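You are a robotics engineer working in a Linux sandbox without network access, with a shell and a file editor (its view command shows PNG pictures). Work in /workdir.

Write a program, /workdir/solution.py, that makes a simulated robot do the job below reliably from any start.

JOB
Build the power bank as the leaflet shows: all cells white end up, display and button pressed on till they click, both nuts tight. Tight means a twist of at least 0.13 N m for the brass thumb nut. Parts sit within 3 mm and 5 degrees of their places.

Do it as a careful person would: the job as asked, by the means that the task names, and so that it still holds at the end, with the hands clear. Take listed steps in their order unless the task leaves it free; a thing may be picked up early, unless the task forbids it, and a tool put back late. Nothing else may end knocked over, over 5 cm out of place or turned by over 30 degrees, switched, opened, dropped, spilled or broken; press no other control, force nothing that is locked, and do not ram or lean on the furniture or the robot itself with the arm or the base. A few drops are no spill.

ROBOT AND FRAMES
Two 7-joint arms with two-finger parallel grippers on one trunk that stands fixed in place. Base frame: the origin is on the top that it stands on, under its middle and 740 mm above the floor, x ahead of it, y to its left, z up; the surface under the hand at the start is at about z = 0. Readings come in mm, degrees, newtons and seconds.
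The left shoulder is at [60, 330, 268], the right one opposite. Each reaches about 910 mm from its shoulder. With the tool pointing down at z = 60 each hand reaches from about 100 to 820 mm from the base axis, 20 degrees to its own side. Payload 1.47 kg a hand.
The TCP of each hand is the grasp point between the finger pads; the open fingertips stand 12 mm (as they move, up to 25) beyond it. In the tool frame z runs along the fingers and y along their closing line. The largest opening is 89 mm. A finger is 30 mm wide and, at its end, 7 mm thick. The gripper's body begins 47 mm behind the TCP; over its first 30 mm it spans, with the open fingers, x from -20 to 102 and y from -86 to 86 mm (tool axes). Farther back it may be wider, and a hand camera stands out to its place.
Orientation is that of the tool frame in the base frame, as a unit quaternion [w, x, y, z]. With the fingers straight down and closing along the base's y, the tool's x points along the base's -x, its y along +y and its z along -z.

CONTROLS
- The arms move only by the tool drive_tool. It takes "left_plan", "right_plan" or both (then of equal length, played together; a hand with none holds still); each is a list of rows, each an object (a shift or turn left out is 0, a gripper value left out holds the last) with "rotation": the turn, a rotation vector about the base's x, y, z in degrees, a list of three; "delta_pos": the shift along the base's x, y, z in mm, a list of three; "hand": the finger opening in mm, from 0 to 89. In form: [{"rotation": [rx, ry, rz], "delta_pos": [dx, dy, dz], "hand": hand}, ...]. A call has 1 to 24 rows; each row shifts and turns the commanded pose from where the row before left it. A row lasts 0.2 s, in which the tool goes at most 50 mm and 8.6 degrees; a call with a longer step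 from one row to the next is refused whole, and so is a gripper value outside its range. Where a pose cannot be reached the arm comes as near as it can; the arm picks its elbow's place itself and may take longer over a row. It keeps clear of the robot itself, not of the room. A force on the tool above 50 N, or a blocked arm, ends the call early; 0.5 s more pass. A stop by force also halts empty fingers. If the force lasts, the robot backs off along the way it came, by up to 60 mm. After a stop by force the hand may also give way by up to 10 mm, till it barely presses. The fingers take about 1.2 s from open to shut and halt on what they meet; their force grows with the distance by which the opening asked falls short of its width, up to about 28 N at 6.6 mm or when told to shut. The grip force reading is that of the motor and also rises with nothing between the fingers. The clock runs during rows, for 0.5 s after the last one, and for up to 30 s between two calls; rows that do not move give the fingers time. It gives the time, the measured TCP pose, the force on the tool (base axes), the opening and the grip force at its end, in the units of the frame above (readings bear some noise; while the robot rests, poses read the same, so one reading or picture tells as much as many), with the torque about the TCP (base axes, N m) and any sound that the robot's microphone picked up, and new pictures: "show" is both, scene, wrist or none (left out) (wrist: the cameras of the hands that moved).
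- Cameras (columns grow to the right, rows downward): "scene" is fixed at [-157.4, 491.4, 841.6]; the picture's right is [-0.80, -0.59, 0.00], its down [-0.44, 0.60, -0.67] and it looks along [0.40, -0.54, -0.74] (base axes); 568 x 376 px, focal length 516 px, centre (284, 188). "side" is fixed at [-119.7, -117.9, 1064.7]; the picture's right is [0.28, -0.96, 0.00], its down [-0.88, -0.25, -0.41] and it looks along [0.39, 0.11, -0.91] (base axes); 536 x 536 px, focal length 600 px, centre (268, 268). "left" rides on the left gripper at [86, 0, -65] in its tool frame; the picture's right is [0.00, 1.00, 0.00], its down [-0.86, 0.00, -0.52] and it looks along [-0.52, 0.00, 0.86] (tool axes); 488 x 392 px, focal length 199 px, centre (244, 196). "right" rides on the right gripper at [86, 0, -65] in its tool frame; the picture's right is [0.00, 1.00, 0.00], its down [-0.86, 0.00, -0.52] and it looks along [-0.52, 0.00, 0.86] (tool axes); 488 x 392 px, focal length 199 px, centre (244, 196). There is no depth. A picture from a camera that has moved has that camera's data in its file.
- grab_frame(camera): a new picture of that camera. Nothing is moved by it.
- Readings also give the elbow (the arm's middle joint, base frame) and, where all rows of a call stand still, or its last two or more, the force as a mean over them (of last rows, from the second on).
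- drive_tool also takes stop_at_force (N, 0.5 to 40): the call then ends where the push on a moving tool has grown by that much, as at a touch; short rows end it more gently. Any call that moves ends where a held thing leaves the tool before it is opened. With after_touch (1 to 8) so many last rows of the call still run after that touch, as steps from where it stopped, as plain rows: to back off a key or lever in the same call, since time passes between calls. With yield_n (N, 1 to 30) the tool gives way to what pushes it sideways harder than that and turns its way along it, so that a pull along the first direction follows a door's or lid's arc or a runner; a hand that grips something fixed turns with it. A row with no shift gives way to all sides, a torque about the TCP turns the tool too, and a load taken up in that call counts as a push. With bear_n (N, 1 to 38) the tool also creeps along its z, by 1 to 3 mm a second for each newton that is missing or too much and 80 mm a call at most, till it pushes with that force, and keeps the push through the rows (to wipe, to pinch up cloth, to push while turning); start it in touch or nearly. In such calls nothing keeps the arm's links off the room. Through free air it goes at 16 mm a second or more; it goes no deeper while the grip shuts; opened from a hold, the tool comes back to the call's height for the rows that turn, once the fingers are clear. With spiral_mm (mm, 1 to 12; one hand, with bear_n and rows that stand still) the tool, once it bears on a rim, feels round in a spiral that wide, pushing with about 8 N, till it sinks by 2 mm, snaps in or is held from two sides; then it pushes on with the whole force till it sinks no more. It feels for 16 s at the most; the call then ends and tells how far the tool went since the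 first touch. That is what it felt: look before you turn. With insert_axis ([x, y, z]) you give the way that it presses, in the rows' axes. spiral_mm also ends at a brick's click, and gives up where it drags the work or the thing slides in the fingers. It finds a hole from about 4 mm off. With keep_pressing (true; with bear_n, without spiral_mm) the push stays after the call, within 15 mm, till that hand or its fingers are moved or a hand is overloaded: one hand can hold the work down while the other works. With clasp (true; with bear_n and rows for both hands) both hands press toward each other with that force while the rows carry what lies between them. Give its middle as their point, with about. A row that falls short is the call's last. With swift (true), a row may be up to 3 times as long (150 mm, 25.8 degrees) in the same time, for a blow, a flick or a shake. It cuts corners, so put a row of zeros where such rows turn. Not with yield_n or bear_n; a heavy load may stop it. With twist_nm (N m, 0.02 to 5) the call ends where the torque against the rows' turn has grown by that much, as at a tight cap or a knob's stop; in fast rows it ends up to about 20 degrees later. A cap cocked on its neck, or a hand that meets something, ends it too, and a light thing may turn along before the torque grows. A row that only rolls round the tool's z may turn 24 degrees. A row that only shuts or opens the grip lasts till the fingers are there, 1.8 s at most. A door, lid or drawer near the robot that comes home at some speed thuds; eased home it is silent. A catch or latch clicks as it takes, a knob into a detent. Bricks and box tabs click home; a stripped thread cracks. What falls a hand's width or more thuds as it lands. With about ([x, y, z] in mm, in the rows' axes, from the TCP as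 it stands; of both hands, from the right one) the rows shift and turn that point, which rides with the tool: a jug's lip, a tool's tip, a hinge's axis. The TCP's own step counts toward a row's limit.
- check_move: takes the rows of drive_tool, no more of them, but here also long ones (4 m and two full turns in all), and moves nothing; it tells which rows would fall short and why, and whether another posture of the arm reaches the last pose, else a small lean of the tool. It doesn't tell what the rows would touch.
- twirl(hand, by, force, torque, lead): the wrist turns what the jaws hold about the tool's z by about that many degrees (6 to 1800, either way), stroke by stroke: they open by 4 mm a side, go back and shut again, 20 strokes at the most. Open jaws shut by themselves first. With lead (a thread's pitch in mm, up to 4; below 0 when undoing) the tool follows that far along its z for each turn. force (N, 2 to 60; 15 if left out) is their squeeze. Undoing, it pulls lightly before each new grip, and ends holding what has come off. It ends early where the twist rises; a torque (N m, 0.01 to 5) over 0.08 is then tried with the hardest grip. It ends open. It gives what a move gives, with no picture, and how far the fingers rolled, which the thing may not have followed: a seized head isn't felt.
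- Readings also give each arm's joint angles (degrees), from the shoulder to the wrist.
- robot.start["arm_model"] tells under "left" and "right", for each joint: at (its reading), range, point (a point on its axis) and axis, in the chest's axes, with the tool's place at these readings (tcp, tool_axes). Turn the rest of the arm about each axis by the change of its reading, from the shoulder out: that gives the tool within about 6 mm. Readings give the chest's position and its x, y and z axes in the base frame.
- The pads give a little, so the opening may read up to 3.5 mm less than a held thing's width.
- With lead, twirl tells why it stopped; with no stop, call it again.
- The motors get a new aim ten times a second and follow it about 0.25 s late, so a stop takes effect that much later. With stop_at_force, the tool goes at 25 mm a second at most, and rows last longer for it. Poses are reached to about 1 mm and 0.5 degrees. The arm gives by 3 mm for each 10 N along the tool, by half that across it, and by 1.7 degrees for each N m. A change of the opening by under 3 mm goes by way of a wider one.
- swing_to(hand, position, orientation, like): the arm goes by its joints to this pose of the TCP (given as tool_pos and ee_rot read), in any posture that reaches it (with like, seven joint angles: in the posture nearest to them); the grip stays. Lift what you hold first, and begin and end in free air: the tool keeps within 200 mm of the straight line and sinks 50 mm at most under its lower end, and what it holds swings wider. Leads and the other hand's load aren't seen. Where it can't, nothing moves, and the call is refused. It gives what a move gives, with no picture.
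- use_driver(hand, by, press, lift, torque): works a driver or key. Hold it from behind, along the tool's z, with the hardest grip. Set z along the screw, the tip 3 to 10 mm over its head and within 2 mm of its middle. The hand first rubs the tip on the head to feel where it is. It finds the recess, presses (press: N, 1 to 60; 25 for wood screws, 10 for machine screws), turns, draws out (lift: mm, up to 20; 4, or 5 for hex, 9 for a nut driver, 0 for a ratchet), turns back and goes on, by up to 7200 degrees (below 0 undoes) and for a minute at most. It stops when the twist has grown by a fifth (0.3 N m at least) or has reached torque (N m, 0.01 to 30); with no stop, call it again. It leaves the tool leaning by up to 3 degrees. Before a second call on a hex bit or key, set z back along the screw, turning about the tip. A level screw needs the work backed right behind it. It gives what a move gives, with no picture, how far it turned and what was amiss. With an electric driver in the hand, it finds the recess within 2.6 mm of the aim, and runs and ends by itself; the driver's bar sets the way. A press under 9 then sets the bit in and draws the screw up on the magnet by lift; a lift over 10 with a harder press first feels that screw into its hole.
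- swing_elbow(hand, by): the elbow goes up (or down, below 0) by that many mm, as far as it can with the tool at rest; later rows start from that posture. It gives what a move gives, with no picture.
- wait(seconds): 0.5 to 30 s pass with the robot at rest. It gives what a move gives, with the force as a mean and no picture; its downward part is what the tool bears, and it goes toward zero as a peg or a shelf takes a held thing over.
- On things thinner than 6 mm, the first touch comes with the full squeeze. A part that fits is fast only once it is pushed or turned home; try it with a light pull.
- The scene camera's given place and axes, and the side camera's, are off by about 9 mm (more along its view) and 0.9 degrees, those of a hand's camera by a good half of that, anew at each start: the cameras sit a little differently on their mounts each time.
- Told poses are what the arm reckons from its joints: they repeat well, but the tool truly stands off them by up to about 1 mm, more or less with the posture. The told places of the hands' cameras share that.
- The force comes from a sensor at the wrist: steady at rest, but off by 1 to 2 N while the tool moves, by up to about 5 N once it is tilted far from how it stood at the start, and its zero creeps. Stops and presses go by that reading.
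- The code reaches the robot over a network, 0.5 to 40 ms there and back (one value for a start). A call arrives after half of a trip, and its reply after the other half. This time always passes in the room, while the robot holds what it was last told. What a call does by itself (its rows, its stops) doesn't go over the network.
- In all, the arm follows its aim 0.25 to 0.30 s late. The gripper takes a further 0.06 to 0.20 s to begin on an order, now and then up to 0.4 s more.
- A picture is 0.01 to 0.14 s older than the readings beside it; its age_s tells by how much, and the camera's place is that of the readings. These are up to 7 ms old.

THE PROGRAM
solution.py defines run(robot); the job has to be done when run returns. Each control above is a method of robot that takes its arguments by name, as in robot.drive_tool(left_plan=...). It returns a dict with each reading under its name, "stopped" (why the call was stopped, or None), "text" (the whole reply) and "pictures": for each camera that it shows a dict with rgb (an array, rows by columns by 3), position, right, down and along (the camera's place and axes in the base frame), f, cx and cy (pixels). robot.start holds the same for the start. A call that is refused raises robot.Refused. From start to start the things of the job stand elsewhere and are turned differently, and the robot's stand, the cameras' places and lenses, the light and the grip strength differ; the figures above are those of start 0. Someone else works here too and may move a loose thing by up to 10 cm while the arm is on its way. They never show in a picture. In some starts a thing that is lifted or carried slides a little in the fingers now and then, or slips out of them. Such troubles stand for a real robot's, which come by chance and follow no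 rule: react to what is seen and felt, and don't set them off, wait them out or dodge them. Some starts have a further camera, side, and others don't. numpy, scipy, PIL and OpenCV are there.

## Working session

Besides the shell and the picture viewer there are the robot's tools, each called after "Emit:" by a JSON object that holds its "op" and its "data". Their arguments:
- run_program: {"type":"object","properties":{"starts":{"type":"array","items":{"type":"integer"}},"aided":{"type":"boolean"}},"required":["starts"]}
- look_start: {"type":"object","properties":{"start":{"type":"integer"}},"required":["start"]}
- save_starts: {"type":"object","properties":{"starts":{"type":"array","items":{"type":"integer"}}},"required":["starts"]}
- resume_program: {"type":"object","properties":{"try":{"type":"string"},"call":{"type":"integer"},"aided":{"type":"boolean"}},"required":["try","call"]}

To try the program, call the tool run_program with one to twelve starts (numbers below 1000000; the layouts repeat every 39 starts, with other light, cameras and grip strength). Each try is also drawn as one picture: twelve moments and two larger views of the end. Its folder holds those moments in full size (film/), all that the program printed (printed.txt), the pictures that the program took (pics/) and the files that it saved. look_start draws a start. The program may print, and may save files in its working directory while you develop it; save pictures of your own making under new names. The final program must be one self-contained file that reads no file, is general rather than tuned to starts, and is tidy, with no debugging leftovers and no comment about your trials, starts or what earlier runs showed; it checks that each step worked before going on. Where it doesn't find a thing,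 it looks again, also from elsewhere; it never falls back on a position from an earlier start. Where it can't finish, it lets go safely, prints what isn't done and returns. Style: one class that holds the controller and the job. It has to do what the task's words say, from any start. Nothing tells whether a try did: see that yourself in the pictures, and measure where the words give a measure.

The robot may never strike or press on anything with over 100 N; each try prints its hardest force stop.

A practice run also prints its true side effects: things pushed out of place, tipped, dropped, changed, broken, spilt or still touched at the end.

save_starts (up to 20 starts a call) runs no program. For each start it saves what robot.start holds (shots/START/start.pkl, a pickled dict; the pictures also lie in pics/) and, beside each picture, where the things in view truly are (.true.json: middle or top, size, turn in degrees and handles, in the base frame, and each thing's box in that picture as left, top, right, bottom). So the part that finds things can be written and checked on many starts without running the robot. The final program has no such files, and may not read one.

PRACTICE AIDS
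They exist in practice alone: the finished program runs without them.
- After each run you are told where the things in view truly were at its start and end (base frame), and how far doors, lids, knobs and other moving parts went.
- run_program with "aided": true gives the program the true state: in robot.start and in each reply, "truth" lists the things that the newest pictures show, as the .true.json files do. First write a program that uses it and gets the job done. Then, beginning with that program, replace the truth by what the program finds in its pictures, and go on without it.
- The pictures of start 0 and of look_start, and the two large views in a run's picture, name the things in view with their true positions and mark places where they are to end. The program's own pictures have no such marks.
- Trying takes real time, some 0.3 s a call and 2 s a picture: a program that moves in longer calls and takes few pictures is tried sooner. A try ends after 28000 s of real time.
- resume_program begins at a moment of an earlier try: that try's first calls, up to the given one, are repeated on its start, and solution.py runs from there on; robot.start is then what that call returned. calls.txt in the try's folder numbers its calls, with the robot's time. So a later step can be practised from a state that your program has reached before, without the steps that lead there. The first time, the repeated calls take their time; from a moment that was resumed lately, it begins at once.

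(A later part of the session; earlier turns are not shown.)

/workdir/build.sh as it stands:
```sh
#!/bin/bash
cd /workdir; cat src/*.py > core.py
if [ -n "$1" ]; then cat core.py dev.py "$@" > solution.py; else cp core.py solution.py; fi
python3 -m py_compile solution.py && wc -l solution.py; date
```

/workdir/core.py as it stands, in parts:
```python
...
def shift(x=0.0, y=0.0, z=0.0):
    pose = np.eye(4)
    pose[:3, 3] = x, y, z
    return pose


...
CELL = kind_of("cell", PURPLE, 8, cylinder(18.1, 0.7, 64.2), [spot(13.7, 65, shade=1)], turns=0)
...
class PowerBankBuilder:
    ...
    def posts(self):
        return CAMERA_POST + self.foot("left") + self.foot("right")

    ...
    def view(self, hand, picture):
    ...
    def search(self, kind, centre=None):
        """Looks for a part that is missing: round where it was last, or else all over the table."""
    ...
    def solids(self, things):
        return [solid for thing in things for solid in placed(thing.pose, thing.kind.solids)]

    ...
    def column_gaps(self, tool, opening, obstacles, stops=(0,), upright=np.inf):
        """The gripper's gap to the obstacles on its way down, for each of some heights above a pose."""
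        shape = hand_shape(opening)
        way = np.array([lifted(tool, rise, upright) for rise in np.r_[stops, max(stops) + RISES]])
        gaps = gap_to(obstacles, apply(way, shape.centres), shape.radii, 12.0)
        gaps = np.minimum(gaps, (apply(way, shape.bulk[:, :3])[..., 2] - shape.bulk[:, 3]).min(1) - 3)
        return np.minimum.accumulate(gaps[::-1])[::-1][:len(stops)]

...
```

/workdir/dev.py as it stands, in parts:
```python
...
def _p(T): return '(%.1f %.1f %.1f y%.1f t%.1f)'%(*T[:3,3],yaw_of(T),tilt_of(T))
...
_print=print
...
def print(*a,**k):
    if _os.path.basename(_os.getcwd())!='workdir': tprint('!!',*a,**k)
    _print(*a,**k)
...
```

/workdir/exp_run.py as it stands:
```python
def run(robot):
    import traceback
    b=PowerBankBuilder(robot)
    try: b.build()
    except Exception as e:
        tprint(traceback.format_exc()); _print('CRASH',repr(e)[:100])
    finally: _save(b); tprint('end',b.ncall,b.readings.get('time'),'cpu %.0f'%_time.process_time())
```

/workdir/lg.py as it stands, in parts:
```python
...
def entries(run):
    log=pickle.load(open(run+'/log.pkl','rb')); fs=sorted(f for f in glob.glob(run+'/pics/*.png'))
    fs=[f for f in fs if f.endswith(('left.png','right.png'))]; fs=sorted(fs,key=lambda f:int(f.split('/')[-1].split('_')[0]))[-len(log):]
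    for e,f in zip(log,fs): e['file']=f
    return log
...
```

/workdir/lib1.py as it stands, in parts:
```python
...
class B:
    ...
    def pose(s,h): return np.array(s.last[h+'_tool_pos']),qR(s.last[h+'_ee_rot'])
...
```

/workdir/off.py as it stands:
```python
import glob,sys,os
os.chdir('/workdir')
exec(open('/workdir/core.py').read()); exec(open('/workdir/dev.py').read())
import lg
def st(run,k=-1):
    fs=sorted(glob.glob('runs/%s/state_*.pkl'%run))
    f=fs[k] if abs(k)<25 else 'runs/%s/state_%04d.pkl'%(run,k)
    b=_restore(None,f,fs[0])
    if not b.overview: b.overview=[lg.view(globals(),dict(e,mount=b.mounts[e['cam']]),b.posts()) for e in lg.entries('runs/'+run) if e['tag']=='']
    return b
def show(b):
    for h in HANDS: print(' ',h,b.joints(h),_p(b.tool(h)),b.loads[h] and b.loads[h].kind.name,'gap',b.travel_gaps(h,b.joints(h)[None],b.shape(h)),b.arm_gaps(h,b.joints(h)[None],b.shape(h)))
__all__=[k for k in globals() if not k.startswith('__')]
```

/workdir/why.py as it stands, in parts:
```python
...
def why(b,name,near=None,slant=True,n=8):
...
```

```bash
cd /workdir && cat src/40_finding.py
```

```text
# ----------------------------------------------------------------------------------------------
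# Finding things by their colours
# ----------------------------------------------------------------------------------------------

MAP_STEP = 2.0
# Colour, range of hue (degrees round grey in log red/green and log blue/green), least saturation.
HUES = ((BROWN, -80, -35, 0.3), (NAVY, 100, 130, 0.35), (PURPLE, 42, 88, 0.55), (RED, -22, 15, 0.9),
        (ORANGE, -61, -28, 1.1), (BRASS, -105, -61, 1.0), (GREEN, -170, -122, 0.55))


def colours_of(view):
    """Names the colour of each pixel. The blue table serves as the reference for cast and brightness."""
    logs = np.log(cv2.GaussianBlur(view.image, (0, 0), 0.5) + 0.002)
    chroma, brightness = logs[..., [0, 2]] - logs[..., [1]], logs.mean(2)
    blue, some = np.array([-0.75, 0.57]), chroma[::4, ::4].reshape(-1, 2)
    for tolerance in (0.5, 0.25, 0.2):
        near = np.linalg.norm(some - blue, axis=1) < tolerance
        blue = np.median(some[near], 0) if near.sum() > 100 else blue
    table = np.linalg.norm(chroma - blue, axis=2) < 0.27
    share = cv2.blur(table.astype(np.float32), (41, 41))
    usual = np.median(brightness[table]) if table.any() else brightness.mean()
    brightness -= (cv2.blur(brightness * table, (41, 41)) + 0.02 * usual) / (share + 0.02)
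    tint = chroma - blue - (0.73, -0.6)
    hue, saturation = np.degrees(np.arctan2(tint[..., 1], tint[..., 0])), np.linalg.norm(tint, axis=2)
    colours = np.full(hue.shape, OTHER, np.uint8)
    colours[(saturation < 0.38) & (brightness < 0.55)] = DARK
    colours[table] = BLUE
    for colour, low, high, least in HUES:
        colours[(hue > low) & (hue < high) & (saturation > least) & ~table] = colour
    colours[(saturation < 0.45) & (brightness > 0.65)] = WHITE
    rows, columns = np.mgrid[1:hue.shape[0]:3, 1:hue.shape[1]:3]
    rays = np.stack([columns - view.centre[0], rows - view.centre[1], np.full(rows.shape, view.focus)], -1)
    rays = rays @ view.pose[:3, :3].T
    ends = view.pose[:3, 3] + rays * (view.pose[2, 3] / np.maximum(-rays[..., 2:], 20))
    covered = cv2.dilate(hidden(view.pose[:3, 3], ends, view.blinds).astype(np.uint8), np.ones((2, 2)))
    colours[cv2.resize(covered, hue.shape[::-1], interpolation=cv2.INTER_NEAREST) > 0] = UNSEEN
    return colours


def sharpness(camera, points):
    """How well a camera sees level patches at the points; 1 from straight above at 300 mm."""
    rays = camera[:3, 3] - points
    span = np.linalg.norm(rays, axis=-1)
    return (300 / span) ** 2 * np.maximum(rays[..., 2] / span, 0) ** 3


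def map_points(area, z=0.0):
    """The points of a map of the area (least x, least y, greatest x, greatest y), by x and y."""
    x, y = np.meshgrid(np.arange(area[0], area[2], MAP_STEP), np.arange(area[1], area[3], MAP_STEP), indexing="ij")
    return np.stack([x, y, np.full(x.shape, z)], -1).astype(np.float32)


def colour_map(view, points):
    pixels, inside = project(view, points)
    return cv2.remap(view.colours, pixels.astype(np.float32), None, cv2.INTER_NEAREST) * inside


def colour_shares(views, points, *groups):
    """For each group of colours, how far the views agree that the points have one of them."""
    total, shares = 1e-4, [0.0] * len(groups)
    for view in views:
        colours = colour_map(view, points)
        weight = (colours != UNSEEN) * np.minimum(sharpness(view.pose, points), 2) ** 2
        total = total + weight
        shares = [share + weight * np.isin(colours, group) for share, group in zip(shares, groups)]
    return [(share / total).astype(np.float32) for share in shares]


def colour_matches(kind, views, area, most):
    """Level poses at which the kind's top has its colour and stands out from what is round it."""
    points = map_points(area, kind.height + 5 * kind.leans)
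    own, ground = colour_shares(views, points, WHITE if kind is CELL else kind.colour, [BLUE, BROWN, PURPLE])
    reach = int(np.hypot(kind.length, kind.width) / 2 / MAP_STEP) + 6
    patch = map_points((-reach * MAP_STEP,) * 2 + ((reach + 0.5) * MAP_STEP,) * 2)
    beyond = np.linalg.norm(patch, axis=2) - kind.length / 2
    around = (beyond > 2) & (beyond < 12)
    if kind is CELL:
        ground, around = 2 * colour_shares(views, points - (0, 0, 20), [PURPLE])[0], beyond < 3
    best, best_yaw = np.zeros(own.shape), np.zeros(own.shape)
    for yaw in np.arange(0, 180, 4 if kind.length > 50 else 10) if kind.turns else [0]:
        depth = depth_outside(placed(turn(z=yaw), [prism(kind.length, kind.width, -99, 99, kind.radius)])[0], patch)
        inner, outer = (depth < (-2 if kind is CELL else 0)) & (depth > -9), (depth > 1.5) & (depth < 8)
        if kind in (CASE, DISPLAY):
            inner, outer = (depth < 0) & (depth > -2.7), outer | (depth < -4) & (depth > -10)
        score = cv2.filter2D(own, -1, inner / inner.sum() - 0.8 * outer / outer.sum(), borderType=cv2.BORDER_CONSTANT)
        best_yaw[score > best] = yaw
        best = np.maximum(best, score)
    best *= np.minimum(1, 2.5 * cv2.filter2D(ground, -1, around / around.sum()))
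    matches = []
    while len(matches) < most and best.max() > 0.15:
        peak = np.unravel_index(best.argmax(), best.shape)
        matches.append((shift(*points[peak][:2]) @ turn(z=best_yaw[peak]), best[peak]))
        best[np.linalg.norm(points - points[peak], axis=2) < max(14, kind.width)] = 0
    return matches


def best_views(views, point, count):
    """The views that show the point best."""
    seeing = [view for view in views if colour_map(view, point[None, None])[0, 0] != UNSEEN]
    return sorted(seeing, key=lambda view: -sharpness(view.pose, point))[:count]


def share_seen(thing, view, blinds):
    """How much of a thing lies in the picture and is not hidden."""
    points = apply(thing.pose, thing.kind.edges["point"])
    return (project(view, points)[1] & ~hidden(view.pose[:3, 3], points, view.blinds + blinds)).mean()


def purple_only(view):
    """The view with a picture of how purple things are, which shading does not change."""
    ratio = view.image[..., [0, 2]].min(2) / (view.image[..., 1] + 0.005)
    return SimpleNamespace(**{**vars(view), "image": np.clip(ratio - 0.5, 0, 1.2)[..., None].repeat(3, 2)})


def fit_lying(kind, pose, views, off=3.0, blinds=()):
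    """Fits a thing that lies on the table, or on a stand, within about off mm of the pose."""
    if kind is FALLEN_CELL:
        spread = off, off, off * (len(views) > 1) + 0.01, 0.01, off * (len(views) > 1) + 0.01, off
        pose, support, amount = fit(kind.edges, pose, [purple_only(view) for view in views], spread, blinds)
        ground = [z for z in (0, RACK.height) if abs(pose[2, 3] - z) < 4 and tilt_of(pose) < 7]
        return level(pose, ground[0]) if ground else pose, support, amount
    if kind.leans:
        return fit(kind.edges, pose, views, (off, off, off, 2 * off, off, off), blinds)
    pose, support, amount = fit(kind.edges, pose, views, (off, off, 0.4, 0.01, 0.01, off if kind.turns else 0.01), blinds)
    return level(pose), support, amount


def find(kind, views, area, most=None):
    """The things of a kind that the views show in the area, the most certain first."""
    found = []
    for pose, match in colour_matches(kind, views, area, most or kind.count + (5 if kind.colour == DARK else 3)):
        near = best_views(views, pose[:3, 3] + (0, 0, kind.height), 5 if kind is FALLEN_CELL else 3)
        if not near:
            continue
        starts = [pose @ turn(z=yaw) for yaw in ((0, 180) if kind.turns == 1 else (0,))]
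        if kind.leans:
            starts = [p @ shift(z=z) @ turn(x=roll) for p in starts for z, roll in ((1, 0), (8, 0), (6, 12), (6, -12))]
        if kind is FALLEN_CELL:
            starts = [pose @ shift(z=z) @ turn(y=pitch) for z, pitch in ((0, 0), (16, 0), (9, 16), (9, -16))]
        pose = max((fit_lying(kind, start, near) for start in starts), key=lambda result: result[1])[0]
        pose, support, _ = fit_lying(kind, pose, near, 1.5)
        found.append(SimpleNamespace(kind=kind, pose=pose, support=support, match=match, failed=[]))
    return sorted(found, key=lambda thing: -thing.support * np.sqrt(thing.match))


def white_end(fallen, views, blinds):
    """How strongly the views tell that a fallen cell's white end lies toward its +x (above 0) or its -x."""
    evidence = 0.0
    for end in (1, -1):
        face = apply(fallen.pose, grid([end * CELL.height / 2], (-3, 0, 3), (7, 10, 13)))
        for view in views:
            ray = view.pose[:3, 3] - face[4]
            facing = end * ray @ fallen.pose[:3, 0] / np.linalg.norm(ray)
            colours = colour_map(view, face[None])
            if facing > 0.35 and colours.all() and not hidden(view.pose[:3, 3], face, blinds).any():
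                light = sample(view.image, project(view, face[None])[0])[..., 1].mean()
                table = np.median(view.image[view.colours == BLUE][:, 1])
                evidence += end * np.clip(np.log(light / table), -1, 1) * facing * (300 / np.linalg.norm(ray)) ** 2
    return evidence


def is_sure(thing):
    if thing.kind is FALLEN_CELL:
        return thing.support > 0.3 and thing.match > 0.68
    least = {LID.name: 0.49, CELL.name: 0.29, RACK.name: 0.22, TRAY.name: 0.2}.get(thing.kind.name, 0.37)
    return thing.support * np.sqrt(thing.match) > least


def overlap(thing, other):
    """Whether two things would have to stand in the same place; cells do stand in the rack."""
    if {thing.kind.part.name, other.kind.part.name} == {RACK.name, CELL.name}:
        return False
    small, large = sorted((thing, other), key=lambda entry: entry.kind.length)
    outline = placed(level(large.pose), [prism(large.kind.length, large.kind.width, -999, 999, large.kind.radius)])[0]
    return depth_outside(outline, small.pose[:3, 3]) < small.kind.width / 2 - 4


def room_from(views):
    """The walls where the blue table is seen to end, and the leaflets that lean against the back one."""
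    points = map_points((-100, -1100, 900, 500))
    blue, paper = colour_shares(views, points, [BLUE], [WHITE, DARK])
    table = points[cv2.erode((blue > 0.4).astype(np.uint8), np.ones((9, 9)), borderValue=0) > 0]
    right, back = table[:, 1].min() - 8, table[:, 0].max() + 8
    room = [prism(4000, 200, 0, 2000, y=right - 100), prism(200, 4000, 0, 2000, x=back + 100)]
    front = np.roll(paper, -2, 0) * np.roll(blue, 2, 0) * (points[..., 0] > 400) * (points[..., 0] < back - 100)
    line = map_points((-30, -212, 31, 213))
    yaws = np.arange(-7, 7.1, 0.5)
    bands = [np.abs(line[..., 0] + line[..., 1] * np.radians(yaw)) < 3 for yaw in yaws]
    scores = np.array([cv2.filter2D(front, -1, band / band.sum(), borderType=cv2.BORDER_CONSTANT) for band in bands])
    if scores.max() < 0.3:
        return room + leaflet(shift(back - 230, right), 3000)
    scores[..., np.argmax(scores.max((0, 1)) > 0.6 * scores.max()) + 120:] = 0
    yaw, row, column = np.unravel_index(scores.argmax(), scores.shape)
    middle = shift(*points[row, column]) @ turn(z=yaws[yaw])
    end = shift(*middle[:2, 3]) @ shift(y=220)
    bare = MAP_STEP * np.argmin(np.r_[blue[row + 20, column + 118:] > 0.4, False])
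    return (room + leaflet(middle @ shift(-3, -220), 440)
            + leaflet(end @ shift(40), 1000) + leaflet(end @ shift(-20, bare), 1000))


def leaflet(corner, width):
    return placed(corner @ turn(y=30.5), [prism(200, width, 0, 310, x=100, y=width / 2)])


# ----------------------------------------------------------------------------------------------
# Where the cameras sit on the hands
# ----------------------------------------------------------------------------------------------

def finger_edges():
    """The outline of the open fingers as their own camera sees it, in the tool frame."""
    lines = (((-14.4, 44.4, -23), (0, 0, 28), (0, -1, 0)), ((-11, 44.4, 10.2), (22, 0, 0), (0, -1, 0)),
             ((15.4, 46.9, 9.9), (0, 4, 0), (0, 0, 1)), ((16, 51.45, -3), (0, 0, 12), (0, 1, 0)))
    return np.array([((start + np.multiply(span, share)) * side, np.multiply(span, side) / 8, (1, 0, -1),
                      np.multiply(outward, side), True, -1)
                     for start, span, outward in lines for side in ((1, 1, 1), (1, -1, 1))
                     for share in np.linspace(0, 1, 8)], EDGE)


FINGER_EDGES = finger_edges()


def mount_by_fingers(picture):
    """The camera's pose in the tool frame, from where the open fingers show in its picture."""
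    view = view_of(picture, NOMINAL_MOUNT)
    starts = [NOMINAL_MOUNT @ shift(*offset) @ inverse(NOMINAL_MOUNT)
              for offset in grid((-7, 0, 7), (-7, 0, 7), (-18, -9, 0, 9, 18))]
    tool = max((fit(FINGER_EDGES, start, [view], (3, 3, 3, 0.1, 0.1, 0.1)) for start in starts),
               key=lambda result: result[1])[0]
    return inverse(fit(FINGER_EDGES, tool, [view], (1, 1, 1, 0.3, 0.3, 0.3))[0]) @ NOMINAL_MOUNT


def carried_over(pose):
    """Turns a small shift and turn in a pose's own axes into one in the axes that it is given in."""
    result = np.kron(np.eye(2), pose[:3, :3])
    result[:3, 3:] = np.radians(np.cross(np.eye(3), pose[:3, 3]) @ pose[:3, :3])
    return result


def adjust_mounts(mounts, views, things):
    """Refines both cameras' mounts together with the poses of things that stand level on the table."""
    spread = np.r_[np.tile((2, 2, 2, 0.3, 0.3, 0.3), 2), np.tile((3, 3, 0.05, 0.01, 0.01, 3), len(things))]
    for tolerance in (4, 3, 2, 1.5, 1, 1, 1):
        normal, pull = np.diag(spread ** -2.0), np.zeros(len(spread))
        for view in views:
            view.pose = view.tool @ mounts[view.hand]
            bare = SimpleNamespace(**{**vars(view), "blinds": []})
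            sights = [(k, thing.kind.edges, thing.pose, view) for k, thing in enumerate(things)]
            for k, edges, pose, seen_in in sights + [(None, FINGER_EDGES, view.tool, bare)]:
                motion, weights, strength = look_across(edges, pose, seen_in, 6)
                misses, trust = nearest_edges(strength, tolerance)
                rows, first = np.zeros((len(motion), len(spread))), 6 * HANDS.index(view.hand)
                rows[:, first:first + 6] = -motion @ carried_over(inverse(pose) @ view.pose)
                if k is not None:
                    rows[:, 12 + 6 * k:18 + 6 * k] = motion
                normal += rows.T * weights * trust @ rows
                pull += rows.T * weights * trust @ misses
        changes = np.linalg.solve(normal, pull).reshape(-1, 6)
        mounts.update({hand: nudged(mounts[hand], change) for hand, change in zip(HANDS, changes)})
        for thing, change in zip(things, changes[2:]):
            thing.pose = level(nudged(thing.pose, change), 0)
    for view in views:
        view.pose = view.tool @ mounts[view.hand]
```

```bash
cd /workdir && export OMP_NUM_THREADS=1 && ./build.sh exp_run.py && cat > fc3.py <<'E'
from off import *
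from off import _print,_p
from why import why
import time
run,p='039_start36',(412,84,9)
b=st(run,-1); es=lg.entries('runs/'+run)[-9:]; vs=[lg.view(globals(),e,b.posts()) for e in es]
b.look_round=lambda *a:vs; b.search(CELL,shift(*p))
_print([(t.kind.name,_p(t.pose)) for t in b.things]); _print(_p(b.built[0].pose))
t=why(b,'fallen cell',n=48)
why(b,'case',n=8)
for g in t.kind.grips[:8]:
    tool=t.pose@g.pose
    _print(tool[:3,2].round(2),tool[:3,0].round(2),[(o.kind.name,b.column_gaps(tool,23.2,b.solids([o]),upright=3)[0].round(1)) for o in b.things+b.built if b.column_gaps(tool,23.2,b.solids([o]),upright=3)[0]<10],[b.column_gaps(tool,23.2,[r],upright=3)[0].round(1) for r in b.room])
E
python3 fc3.py
```

```text
1976 solution.py
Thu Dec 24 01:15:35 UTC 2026
[('case', '(370.2 55.5 -0.3 y148.3 t0.0)'), ('thumb nut', '(293.0 -340.7 0.1 y-0.2 t0.0)'), ('button', '(191.2 -260.5 0.1 y-0.2 t0.0)'), ('spacer', '(387.7 -268.5 0.2 y-0.4 t0.0)'), ('spacer', '(149.5 -311.0 0.2 y-0.2 t0.0)'), ('control board', '(77.4 186.7 0.4 y144.9 t0.4)'), ('display', '(346.8 -260.3 0.4 y100.1 t0.0)'), ('rack', '(228.0 192.2 0.3 y90.0 t0.0)'), ('tray', '(345.1 394.6 -0.1 y87.6 t0.0)'), ('thumb nut', '(392.3 -163.8 0.3 y0.5 t0.0)'), ('cell cap', '(217.6 -22.6 0.1 y46.2 t0.0)'), ('lid', '(404.1 187.2 5.6 y-65.5 t7.6)'), ('fallen cell', '(410.8 83.4 0.0 y-7.4 t0.0)')]
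(408.5 -63.5 0.0 y0.8 t0.0)
fallen cell (410.8 83.4 0.0 y-7.4 t0.0) room [array([   0., -592., 1000.]), array([ 792.,    0., 1000.]), array([644.,  27.,  83.])] near [('case', 49), ('lid', 104)]
  grip 0.0 x 21 slant 45 picks 0 | left inf | right inf
  grip 0.0 x -1 slant 45 picks 0 | left inf | right inf
  grip 0.0 x -1 slant 45 picks 0 | left inf | right inf
  grip 0.0 x 21 slant 45 picks 0 | left inf | right inf
  grip 1.1 x 31 slant 45 picks 0 | left inf | right inf
  grip 1.1 x 9 slant 45 picks 0 | left inf | right inf
  grip 1.1 x 9 slant 45 picks 0 | left inf | right inf
  grip 1.1 x 31 slant 45 picks 0 | left inf | right inf
  grip 1.7 x 6 slant 45 picks 0 | left inf | right inf
  grip 1.7 x -16 slant 45 picks 0 | left inf | right inf
  grip 1.7 x -16 slant 45 picks 0 | left inf | right inf
  grip 1.7 x 6 slant 45 picks 0 | left inf | right inf
  grip 2.0 x 15 slant 33 picks 0 | left inf | right inf
  grip 2.0 x 5 slant 33 picks 0 | left inf | right inf
  grip 2.0 x 5 slant 33 picks 0 | left inf | right inf
  grip 2.0 x 15 slant 33 picks 0 | left inf | right inf
  grip 2.0 x 25 slant 55 picks 0 | left inf | right inf
  grip 2.0 x -5 slant 55 picks 0 | left inf | right inf
  grip 2.0 x -5 slant 55 picks 0 | left inf | right inf
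  grip 2.0 x 25 slant 55 picks 0 | left inf | right inf
  grip 3.1 x -7 slant 45 picks 0 | left inf | right inf
  grip 3.1 x -29 slant 45 picks 0 | left inf | right inf
  grip 3.1 x -29 slant 45 picks 0 | left inf | right inf
  grip 3.1 x -7 slant 45 picks 0 | left inf | right inf
  grip 3.1 x 25 slant 33 picks 0 | left inf | right inf
  grip 3.1 x 15 slant 33 picks 0 | left inf | right inf
  grip 3.1 x 15 slant 33 picks 0 | left inf | right inf
  grip 3.1 x 25 slant 33 picks 0 | left inf | right inf
  grip 3.1 x 35 slant 55 picks 0 | left inf | right inf
  grip 3.1 x 5 slant 55 picks 0 | left inf | right inf
  grip 3.1 x 5 slant 55 picks 0 | left inf | right inf
  grip 3.1 x 35 slant 55 picks 0 | left inf | right inf
  grip 3.7 x 0 slant 33 picks 0 | left inf | right inf
  grip 3.7 x -10 slant 33 picks 0 | left inf | right inf
  grip 3.7 x -10 slant 33 picks 0 | left inf | right inf
  grip 3.7 x 0 slant 33 picks 0 | left inf | right inf
  grip 3.7 x 10 slant 55 picks 0 | left inf | right inf
  grip 3.7 x -20 slant 55 picks 0 | left inf | right inf
  grip 3.7 x -20 slant 55 picks 0 | left inf | right inf
  grip 3.7 x 10 slant 55 picks 0 | left inf | right inf
  grip 5.1 x -13 slant 33 picks 0 | left inf | right inf
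  grip 5.1 x -23 slant 33 picks 0 | left inf | right inf
  grip 5.1 x -23 slant 33 picks 0 | left inf | right inf
  grip 5.1 x -13 slant 33 picks 0 | left inf | right inf
  grip 5.1 x -3 slant 55 picks 0 | left inf | right inf
  grip 5.1 x -33 slant 55 picks 0 | left inf | right inf
  grip 5.1 x -33 slant 55 picks 0 | left inf | right inf
  grip 5.1 x -3 slant 55 picks 0 | left inf | right inf
case (370.2 55.5 -0.3 y148.3 t0.0) room [array([   0., -592., 1000.]), array([ 792.,    0., 1000.]), array([644.,  27.,  83.])] near [('fallen cell', 49), ('base', 125), ('contact plate', 125), ('cell holder', 125), ('cell', 129), ('cell', 112), ('cell', 119)]
  grip 0.0 x 0 slant 0 picks 2 min 0.0 | left 1.1 (opt 0.0 gap 38) [ 42.  -9.  -0. 131.  -0.  58.  10.] | right 2.2 (opt 0.0 gap 38) [ 51.   6.  -0. 114.   0.  60.  83.]
  grip 1.5 x 13 slant 20 picks 0 | left inf | right inf
  grip 1.6 x 14 slant 0 picks 2 min 0.0 | left 1.0 (opt 0.0 gap 38) [ 42. -12.  -0. 133.  -0.  58.  10.] | right 2.2 (opt 0.0 gap 38) [ 53.   6.  -0. 114.   0.  60.  85.]
  grip 1.6 x -14 slant 0 picks 2 min 0.0 | left 1.1 (opt 0.0 gap 38) [ 41.  -6.  -0. 128.  -0.  59.   9.] | right 2.2 (opt 0.0 gap 38) [ 50.   6.  -0. 113.   0.  61.  81.]
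  grip 2.5 x 18 slant 35 picks 1 min 0.0 | left 3.8 (opt 0.0 gap 38) [  15.   57.   53.   50.  -28.  120. -155.] | right 3.7 (opt 0.0 gap 38) [  21.   24.    7.   91.   27.   85. -128.]
  grip 3.0 x 27 slant 0 picks 2 min 0.0 | left 1.0 (opt 0.0 gap 38) [ 42. -14.  -0. 136.  -0.  59.  11.] | right 2.2 (opt 0.0 gap 38) [ 54.   5.  -0. 114.   0.  60.  86.]
  grip 3.0 x -27 slant 0 picks 2 min 0.0 | left 1.2 (opt 0.0 gap 38) [ 41.  -4.  -0. 125.  -0.  59.   9.] | right 2.1 (opt 0.0 gap 38) [ 48.   7.  -0. 113.   0.  61.  80.]
  grip 3.0 x -15 slant 25 picks 1 min 0.0 | left 1.7 (opt 0.0 gap 38) [39. 26. -1. 85.  3. 94.  6.] | right 2.1 (opt 0.0 gap 38) [ 28.  16.   6. 101.  22.  75.  57.]
[-0.7   0.09 -0.71] [-0.7   0.09  0.71] [('case', np.float64(-1.5)), ('fallen cell', np.float64(2.6))] [np.float64(12.0), np.float64(-15.1), np.float64(-64.8), np.float64(12.0), np.float64(12.0)]
[ 0.7  -0.09 -0.71] [ 0.7  -0.09  0.71] [('case', np.float64(-14.1)), ('fallen cell', np.float64(2.6))] [np.float64(12.0), np.float64(12.0), np.float64(12.0), np.float64(12.0), np.float64(12.0)]
[ 0.7  -0.09 -0.71] [-0.7   0.09 -0.71] [('case', np.float64(-14.1)), ('thumb nut', np.float64(-3.2)), ('button', np.float64(-3.2)), ('spacer', np.float64(-3.2)), ('spacer', np.float64(-3.2)), ('control board', np.float64(-3.2)), ('display', np.float64(-3.2)), ('rack', np.float64(-8.0)), ('tray', np.float64(-3.2)), ('thumb nut', np.float64(-3.2)), ('cell cap', np.float64(-3.2)), ('lid', np.float64(-3.2)), ('fallen cell', np.float64(-3.2)), ('base', np.float64(-3.2)), ('contact plate', np.float64(-3.2)), ('cell holder', np.float64(-3.2)), ('cell', np.float64(-3.2)), ('cell', np.float64(-3.2)), ('cell', np.float64(-3.2)), ('cell', np.float64(-3.2)), ('cell', np.float64(-3.2)), ('cell', np.float64(-3.2)), ('cell',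 np.float64(-3.2))] [np.float64(-3.2), np.float64(-3.2), np.float64(-3.2), np.float64(-3.2), np.float64(-3.2)]
[-0.7   0.09 -0.71] [ 0.7  -0.09 -0.71] [('case', np.float64(-3.2)), ('thumb nut', np.float64(-3.2)), ('button', np.float64(-3.2)), ('spacer', np.float64(-3.2)), ('spacer', np.float64(-3.2)), ('control board', np.float64(-3.2)), ('display', np.float64(-3.2)), ('rack', np.float64(-3.2)), ('tray', np.float64(-3.2)), ('thumb nut', np.float64(-3.2)), ('cell cap', np.float64(-3.2)), ('lid', np.float64(-3.2)), ('fallen cell', np.float64(-3.2)), ('base', np.float64(-3.2)), ('contact plate', np.float64(-3.2)), ('cell holder', np.float64(-3.2)), ('cell', np.float64(-3.2)), ('cell', np.float64(-3.2)), ('cell', np.float64(-3.2)), ('cell', np.float64(-3.2)), ('cell', np.float64(-3.2)), ('cell', np.float64(-3.2)), ('cell', np.float64(-3.2))] [np.float64(-3.2), np.float64(-15.1), np.float64(-109.5), np.float64(-3.2), np.float64(-3.2)]
[-0.7   0.09 -0.71] [-0.7   0.09  0.71] [('case', np.float64(2.6)), ('fallen cell', np.float64(2.6))] [np.float64(12.0), np.float64(-25.0), np.float64(-73.4), np.float64(12.0), np.float64(12.0)]
[ 0.7  -0.09 -0.71] [ 0.7  -0.09  0.71] [('case', np.float64(-13.2)), ('fallen cell', np.float64(2.6))] [np.float64(12.0), np.float64(12.0), np.float64(12.0), np.float64(12.0), np.float64(12.0)]
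[ 0.7  -0.09 -0.71] [-0.7   0.09 -0.71] [('case', np.float64(-13.2)), ('thumb nut', np.float64(-3.2)), ('button', np.float64(-3.2)), ('spacer', np.float64(-3.2)), ('spacer', np.float64(-3.2)), ('control board', np.float64(-3.2)), ('display', np.float64(-3.2)), ('rack', np.float64(-3.2)), ('tray', np.float64(-3.2)), ('thumb nut', np.float64(-3.2)), ('cell cap', np.float64(-3.2)), ('lid', np.float64(-3.2)), ('fallen cell', np.float64(-3.2)), ('base', np.float64(-3.2)), ('contact plate', np.float64(-3.2)), ('cell holder', np.float64(-3.2)), ('cell', np.float64(-3.2)), ('cell', np.float64(-3.2)), ('cell', np.float64(-3.2)), ('cell', np.float64(-3.2)), ('cell', np.float64(-3.2)), ('cell', np.float64(-3.2)), ('cell', np.float64(-3.2))] [np.float64(-3.2), np.float64(-3.2), np.float64(-3.2), np.float64(-3.2), np.float64(-3.2)]
[-0.7   0.09 -0.71] [ 0.7  -0.09 -0.71] [('case', np.float64(-3.2)), ('thumb nut', np.float64(-3.2)), ('button', np.float64(-3.2)), ('spacer', np.float64(-3.2)), ('spacer', np.float64(-3.2)), ('control board', np.float64(-3.2)), ('display', np.float64(-3.2)), ('rack', np.float64(-3.2)), ('tray', np.float64(-3.2)), ('thumb nut', np.float64(-3.2)), ('cell cap', np.float64(-3.2)), ('lid', np.float64(-3.2)), ('fallen cell', np.float64(-3.2)), ('base', np.float64(-3.2)), ('contact plate', np.float64(-3.2)), ('cell holder', np.float64(-3.2)), ('cell', np.float64(-3.2)), ('cell', np.float64(-3.2)), ('cell', np.float64(-3.2)), ('cell', np.float64(-3.2)), ('cell', np.float64(-3.2)), ('cell', np.float64(-3.2)), ('cell', np.float64(-3.2))] [np.float64(-3.2), np.float64(-25.0), np.float64(-111.9), np.float64(-3.2), np.float64(-3.2)]
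```

```bash
cd /workdir && cat > solution.py <<'E'
import time
def run(robot):
    print("begin", time.time())
    for _ in range(40):
        robot.wait(seconds=1)
    print("end", time.time())
E
```

```text
(no output)
```

Emit:
{"op": "run_program", "data": {"starts": [0], "aided": true}}

```text
start 0: the program ran to its end; ended at 60 s after 40 calls; force stops 0; side effects: none; picture: runs/040_start0/film.png
truly, at the start (base frame, mm): power bank base middle [273.0, 28.0, 54.0], turned 173.0 degrees; green contact plate middle [207.0, -165.0, 11.0], turned -82.0 degrees; black cell holder middle [221.0, -356.0, 12.0], turned -139.0 degrees; purple cell middle [341.0, 260.0, 33.0], turned -32.0 degrees; purple cell middle [255.0, 217.0, 33.0], turned -43.0 degrees; purple cell middle [255.0, 167.0, 33.0], turned 4.0 degrees; purple cell middle [404.0, -197.0, 33.0], turned -111.0 degrees; purple cell middle [41.0, 196.0, 33.0], turned 104.0 degrees; purple cell middle [205.0, 217.0, 33.0], turned 145.0 degrees; purple cell middle [205.0, 167.0, 33.0], turned -168.0 degrees; purple cell middle [145.0, -190.0, 33.0], turned 46.0 degrees; orange cell cap middle [310.0, -176.0, 7.0], turned 161.0 degrees; white spacer middle [112.0, 61.0, 5.0], turned -139.0 degrees; white spacer middle [95.0, -59.0, 5.0], turned 71.0 degrees; blue control board middle [312.0, 174.0, 12.0], turned -94.0 degrees; silver case middle [429.0, 14.0, 40.0], turned -78.0 degrees
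truly, at the end (base frame, mm): power bank base middle [273.0, 28.0, 54.0], turned 173.0 degrees; green contact plate middle [207.0, -165.0, 11.0], turned -82.0 degrees; black cell holder middle [221.0, -356.0, 12.0], turned -139.0 degrees; purple cell middle [341.0, 260.0, 33.0], turned -32.0 degrees; purple cell middle [255.0, 217.0, 33.0], turned -43.0 degrees; purple cell middle [255.0, 167.0, 33.0], turned 4.0 degrees; purple cell middle [404.0, -197.0, 33.0], turned -111.0 degrees; purple cell middle [41.0, 196.0, 33.0], turned 104.0 degrees; purple cell middle [205.0, 217.0, 33.0], turned 145.0 degrees; purple cell middle [205.0, 167.0, 33.0], turned -168.0 degrees; purple cell middle [145.0, -190.0, 33.0], turned 46.0 degrees; orange cell cap middle [310.0, -176.0, 7.0], turned 161.0 degrees; white spacer middle [112.0, 61.0, 5.0], turned -139.0 degrees; white spacer middle [95.0, -59.0, 5.0], turned 71.0 degrees; blue control board middle [312.0, 174.0, 12.0], turned -94.0 degrees; silver case middle [429.0, 14.0, 40.0], turned -78.0 degrees
begin 1798075038.5664363
end 1798075082.3621786
```

Emit:
{"op": "run_program", "data": {"starts": [1], "aided": true}}

```text
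start 1: the program ran to its end; ended at 61 s after 40 calls; force stops 0; side effects: none; picture: runs/041_start1/film.png
truly, at the start (base frame, mm): power bank base middle [174.0, 30.0, 54.0], turned -13.0 degrees; green contact plate middle [179.0, -114.0, 7.0], turned -110.0 degrees; black cell holder middle [78.0, -120.0, 12.0], turned 104.0 degrees; purple cell middle [255.0, 268.0, 33.0], turned -90.0 degrees; purple cell middle [255.0, 217.0, 33.0], turned -43.0 degrees; purple cell middle [255.0, 168.0, 33.0], turned 4.0 degrees; purple cell middle [255.0, 117.0, 33.0], turned 51.0 degrees; purple cell middle [234.0, 313.0, 33.0], turned -74.0 degrees; purple cell middle [205.0, 217.0, 33.0], turned 145.0 degrees; purple cell middle [205.0, 168.0, 33.0], turned -168.0 degrees; purple cell middle [205.0, 117.0, 33.0], turned -121.0 degrees; orange cell cap middle [292.0, -183.0, 7.0], turned -71.0 degrees; white spacer middle [159.0, -215.0, 5.0], turned 158.0 degrees; white spacer middle [261.0, -38.0, 5.0], turned 45.0 degrees; blue control board middle [321.0, 249.0, 13.0], turned -83.0 degrees; silver case middle [393.0, 38.0, 40.0], turned 54.0 degrees
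truly, at the end (base frame, mm): power bank base middle [174.0, 30.0, 54.0], turned -13.0 degrees; green contact plate middle [179.0, -114.0, 7.0], turned -110.0 degrees; black cell holder middle [78.0, -120.0, 12.0], turned 104.0 degrees; purple cell middle [255.0, 268.0, 33.0], turned -90.0 degrees; purple cell middle [255.0, 217.0, 33.0], turned -43.0 degrees; purple cell middle [255.0, 168.0, 33.0], turned 4.0 degrees; purple cell middle [255.0, 117.0, 33.0], turned 51.0 degrees; purple cell middle [234.0, 313.0, 33.0], turned -74.0 degrees; purple cell middle [205.0, 217.0, 33.0], turned 145.0 degrees; purple cell middle [205.0, 168.0, 33.0], turned -168.0 degrees; purple cell middle [205.0, 117.0, 33.0], turned -121.0 degrees; orange cell cap middle [292.0, -183.0, 7.0], turned -71.0 degrees; white spacer middle [159.0, -215.0, 5.0], turned 158.0 degrees; white spacer middle [261.0, -38.0, 5.0], turned 45.0 degrees; blue control board middle [321.0, 249.0, 13.0], turned -83.0 degrees; silver case middle [393.0, 38.0, 40.0], turned 54.0 degrees
begin 1798075114.3637903
end 1798075161.2598577
```

```bash
cd /workdir && cat exp_ck.py | head -60; ls runs | tr '\n' ' '; ls runs/03[4789]*/state_0000.pkl | sed 's/runs.//;s/.state.*//' | tr '\n' ' '; cat dry.py; cat ed.py; cat tr.sh
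```

```text
def run(robot):
    import traceback
    b=PowerBankBuilder(robot); data=[]
    try:
        b.survey(); _checkpoint(b,'survey')
        rng=np.random.default_rng(int(abs(b.things[0].pose[0,3])*1000))
        hand=HANDS[rng.integers(2)]; other=HANDS[hand=='left']; sg=1 if hand=='left' else -1
        done=0
        for k in range(200):
            if done>=7: break
            what=['other','own','other','own','post','other','own'][done]
            centre={'other':b.arms[other].foot,'own':b.arms[hand].foot,'post':np.zeros(3)}[what]
            th=np.radians({'other':sg*rng.uniform(-25,100),'own':rng.uniform(-100,100),'post':sg*rng.uniform(-30,70)}[what])
            out=np.array([np.cos(th),np.sin(th),0]); op=rng.choice([21,27,54,89])
            slant=rng.choice([0,0,20,35,42,-25,-35,-42])
            yaw=np.degrees(th)+(180 if slant>0 else 0 if slant<0 else rng.choice([0,90,180,270]))+180*rng.integers(2)*0
            R=turn(z=yaw)@DOWN@turn(y=slant)
            if slant and R[:3,2]@out>0: R=turn(z=180)@R
            T=shift(*(centre+out*(230 if what!='own' else 260)+(0,0,190)))@R
            cost,q=b.best_posture(hand,[T],gripper_balls(op))
            if cost>12: continue
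            try: b.travel(hand,q,T,op)
            except (RuntimeError,robot.Refused): continue
            done+=1
            for n in range(22):
                z=rng.choice([10,10,60,160]); dy=rng.uniform(-30,30); ds=rng.uniform(-8,8); side=rng.uniform(-12,12)*(n%2)
                A=turn(z=dy)@T@turn(y=ds)@turn(x=side); A[:3,3]=centre+out*210+(0,0,z)
                line=[b.aims[hand]]+poses_between(b.aims[hand],A,1e3,1e3)
                line=[stepped(b.aims[hand],*[v*s for v in step_between(b.aims[hand],A)]) for s in np.linspace(0,1,5)]+[shift(*(-out*8*i))@A for i in range(1,21)]
                rows=[dict(zip(('delta_pos','rotation'),[v.tolist() for v in step_between(p,r)])) for p,r in zip(line,line[1:])]
                try: text=robot.check_move(**{hand+'_plan':rows})['text']
                except robot.Refused as e: text='REFUSED '+str(e)
                data.append(dict(what=what,hand=hand,q=b.joints(hand),qo=b.joints(other),line=np.array(line),text=text[:600],op=b.width(hand),centre=centre))
    except Exception as e:
        tprint(traceback.format_exc()); _print('CRASH',repr(e)[:100])
    finally: _pickle.dump(data,open('ck.pkl','wb'))
003_start0 004_start0 005_start0 006_start1 006_start2 006_start5 006_start9 007_start1 007_start18 007_start5 008_start1 009_start1 010_start1 011_start1 012_start1 013_start1 014_start5 015_start5 016_start5 017_start5 018_start5 019_start5 020_start5 021_start5 022_start5 023_start5 024_start5 025_start5 026_start5 027_start5 028_start5 029_start5 030_start0 030_start1 030_start2 030_start3 030_start4 030_start6 030_start7 030_start8 031_start7 032_start0 032_start1 032_start6 033_start0 033_start1 033_start6 034_start0 034_start1 034_start10 034_start11 034_start12 034_start14 034_start2 034_start3 034_start4 034_start7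 034_start8 034_start9 035_start0 036_start2 037_start0 037_start1 037_start11 037_start12 037_start18 037_start19 037_start21 037_start3 037_start35 037_start4 037_start7 037_start9 038_start13 038_start15 038_start16 038_start17 038_start20 038_start22 038_start23 038_start24 038_start25 038_start26 038_start27 038_start5 039_start11 039_start19 039_start28 039_start29 039_start30 039_start31 039_start32 039_start33 039_start34 039_start36 039_start37 039_start38 040_start0 041_start1 038_start13 038_start15 038_start16 038_start17 038_start20 038_start22 038_start23 038_start24 038_start25 038_start26 038_start27 038_start5 039_start11 039_start19 039_start28 039_start29 039_start30 039_start31 039_start32 039_start33 039_start34 039_start36 039_start37 039_start38 # kinematic dry run of the whole build from a survey checkpoint
from off import *
import time,traceback
class Fake:
    class Refused(Exception): pass
class Dry(PowerBankBuilder):
    def put(s,h,q):
        T=arm_state(s.arms[h],q)[0][0]; x,y,z,w=Rotation.from_matrix(T[:3,:3]).as_quat()
        s.readings.update({h+'_joint angles':list(q),h+'_tool_pos':T[:3,3],h+'_ee_rot':[w,x,y,z]})
    def call(s,c,**a):
        if c=='swing_to':
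            T=shift(*a['position']); w,x,y,z=a['orientation']; T[:3,:3]=Rotation.from_quat([x,y,z,w]).as_matrix()
            s.put(a['hand'],solve_joints(s.arms[a['hand']],T,a['like'],5)[0][0]); s.swings+=1
        if c=='drive_tool':
            h=[k for k in a if k.endswith('_plan')][0][:-5]; T=s.aims[h]
            for r in a[h+'_plan']:
                T=stepped(T,r['delta_pos'],r['rotation']); s.put(h,solve_joints(s.arms[h],T,s.joints(h),3)[0][0])
                if 'hand' in r: s.readings[h+'_gripper_width']=max(r['hand'],s.hold)
        return {'stopped':None,'text':''}
    def look(s,h): return SimpleNamespace(hand=h)
    def pick(s,p):
        s.hold=p.grip.width
        s.out.append('%s%s%.0f%s%s%s'%('>'+p.thing.kind.name.split()[-1]+':' if p.spots else '',p.hand[0],p.cost,'/%d'%round(tilt_of(p.grip.pose)) if tilt_of(p.grip.pose)>1 else '','F'*int(abs(p.posture[4])>75)+'*'*(p.grip.width!=p.thing.kind.grips[0].width),'(%d,%d)'%tuple(p.thing.pose[:2,3]) if p.spots or p.cost>8 else ''))
        super().pick(p)
    def refit(s,*a): pass
    watch=refit_load=sight_assembly=check_seat=tighten=settle=refit
    def search(s,kind,c=None): s.out.append('SEARCH')
    def fit_assembly(s,*a): return s.built[0].pose,1
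    def insert(s,h,frame,seat,drop):
        if abs(s.joints(h)[4])>75: s.out.append('f')
        s.move(h,frame@shift(z=drop)@seat@inverse(s.loads[h].in_hand)); return True
    def check_nut(s,n): n.tight=True
    def fit_part(s,kind):
        if not s.count(kind): s.out.append('|'+kind.name.split()[-1][:3])
        if not any(t.kind is kind for t in s.things): s.out.append('MISSING'); s.add_part(kind,inverse(s.built[0].pose)@s.free_seats(kind)[0]); return True
        before=s.count(kind); return s.persist(lambda:s.advance(kind),lambda:s.count(kind)>before)
def dry(run):
    b=st(run,0); b.__class__=Dry; b.robot=Fake; b.out=[]; b.swings=0; b.hold=0; b.ncall=0
    if b.built: b.things.append(SimpleNamespace(kind=BASE,pose=b.built.pop().pose,failed=[]))
    b.room=room_from(b.overview); b.take_stock(b.overview,PARTS,b.table_area())
    import off; off.print=lambda *a:b.out.append('!'+str(a[0])); off._checkpoint=lambda *a:None
    t=time.time(); left=b.assemble(); b.clear_hands()
    out=[o for k,o in enumerate(b.out) if not(o[0]=='!' and o in b.out[:k][-2:])]
    _print(run,' '.join(out),left,'swings',b.swings,'%.0fs'%(time.time()-t),flush=True); return b
from off import _print
if __name__=='__main__':
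    for run in sys.argv[1:]: dry(run)
def sub(p,*pairs):
    p='/workdir/src/'+p; s=open(p).read()
    for a,b in pairs:
        assert s.count(a)==1,(p,a,s.count(a)); s=s.replace(a,b)
    open(p,'w').write(s)
#!/bin/bash
# compact trace: tr.sh RUN from-pattern lines
grep -v -e '^  load' -e '^  assembly' -e '^  lower' runs/$1/trace.txt | awk -v p="$2" 'f||$0~p{f=1;print}' | awk '{k=substr($0,index($0,"[")); if($1=="REFUSED"&&k==last) next; last=k; print}' | sed -e 's/swing_to it found no way there; nothing moved//' -e 's/; the commanded pose is now the measured one//' | cut -c1-170 | head -${3:-60}
```

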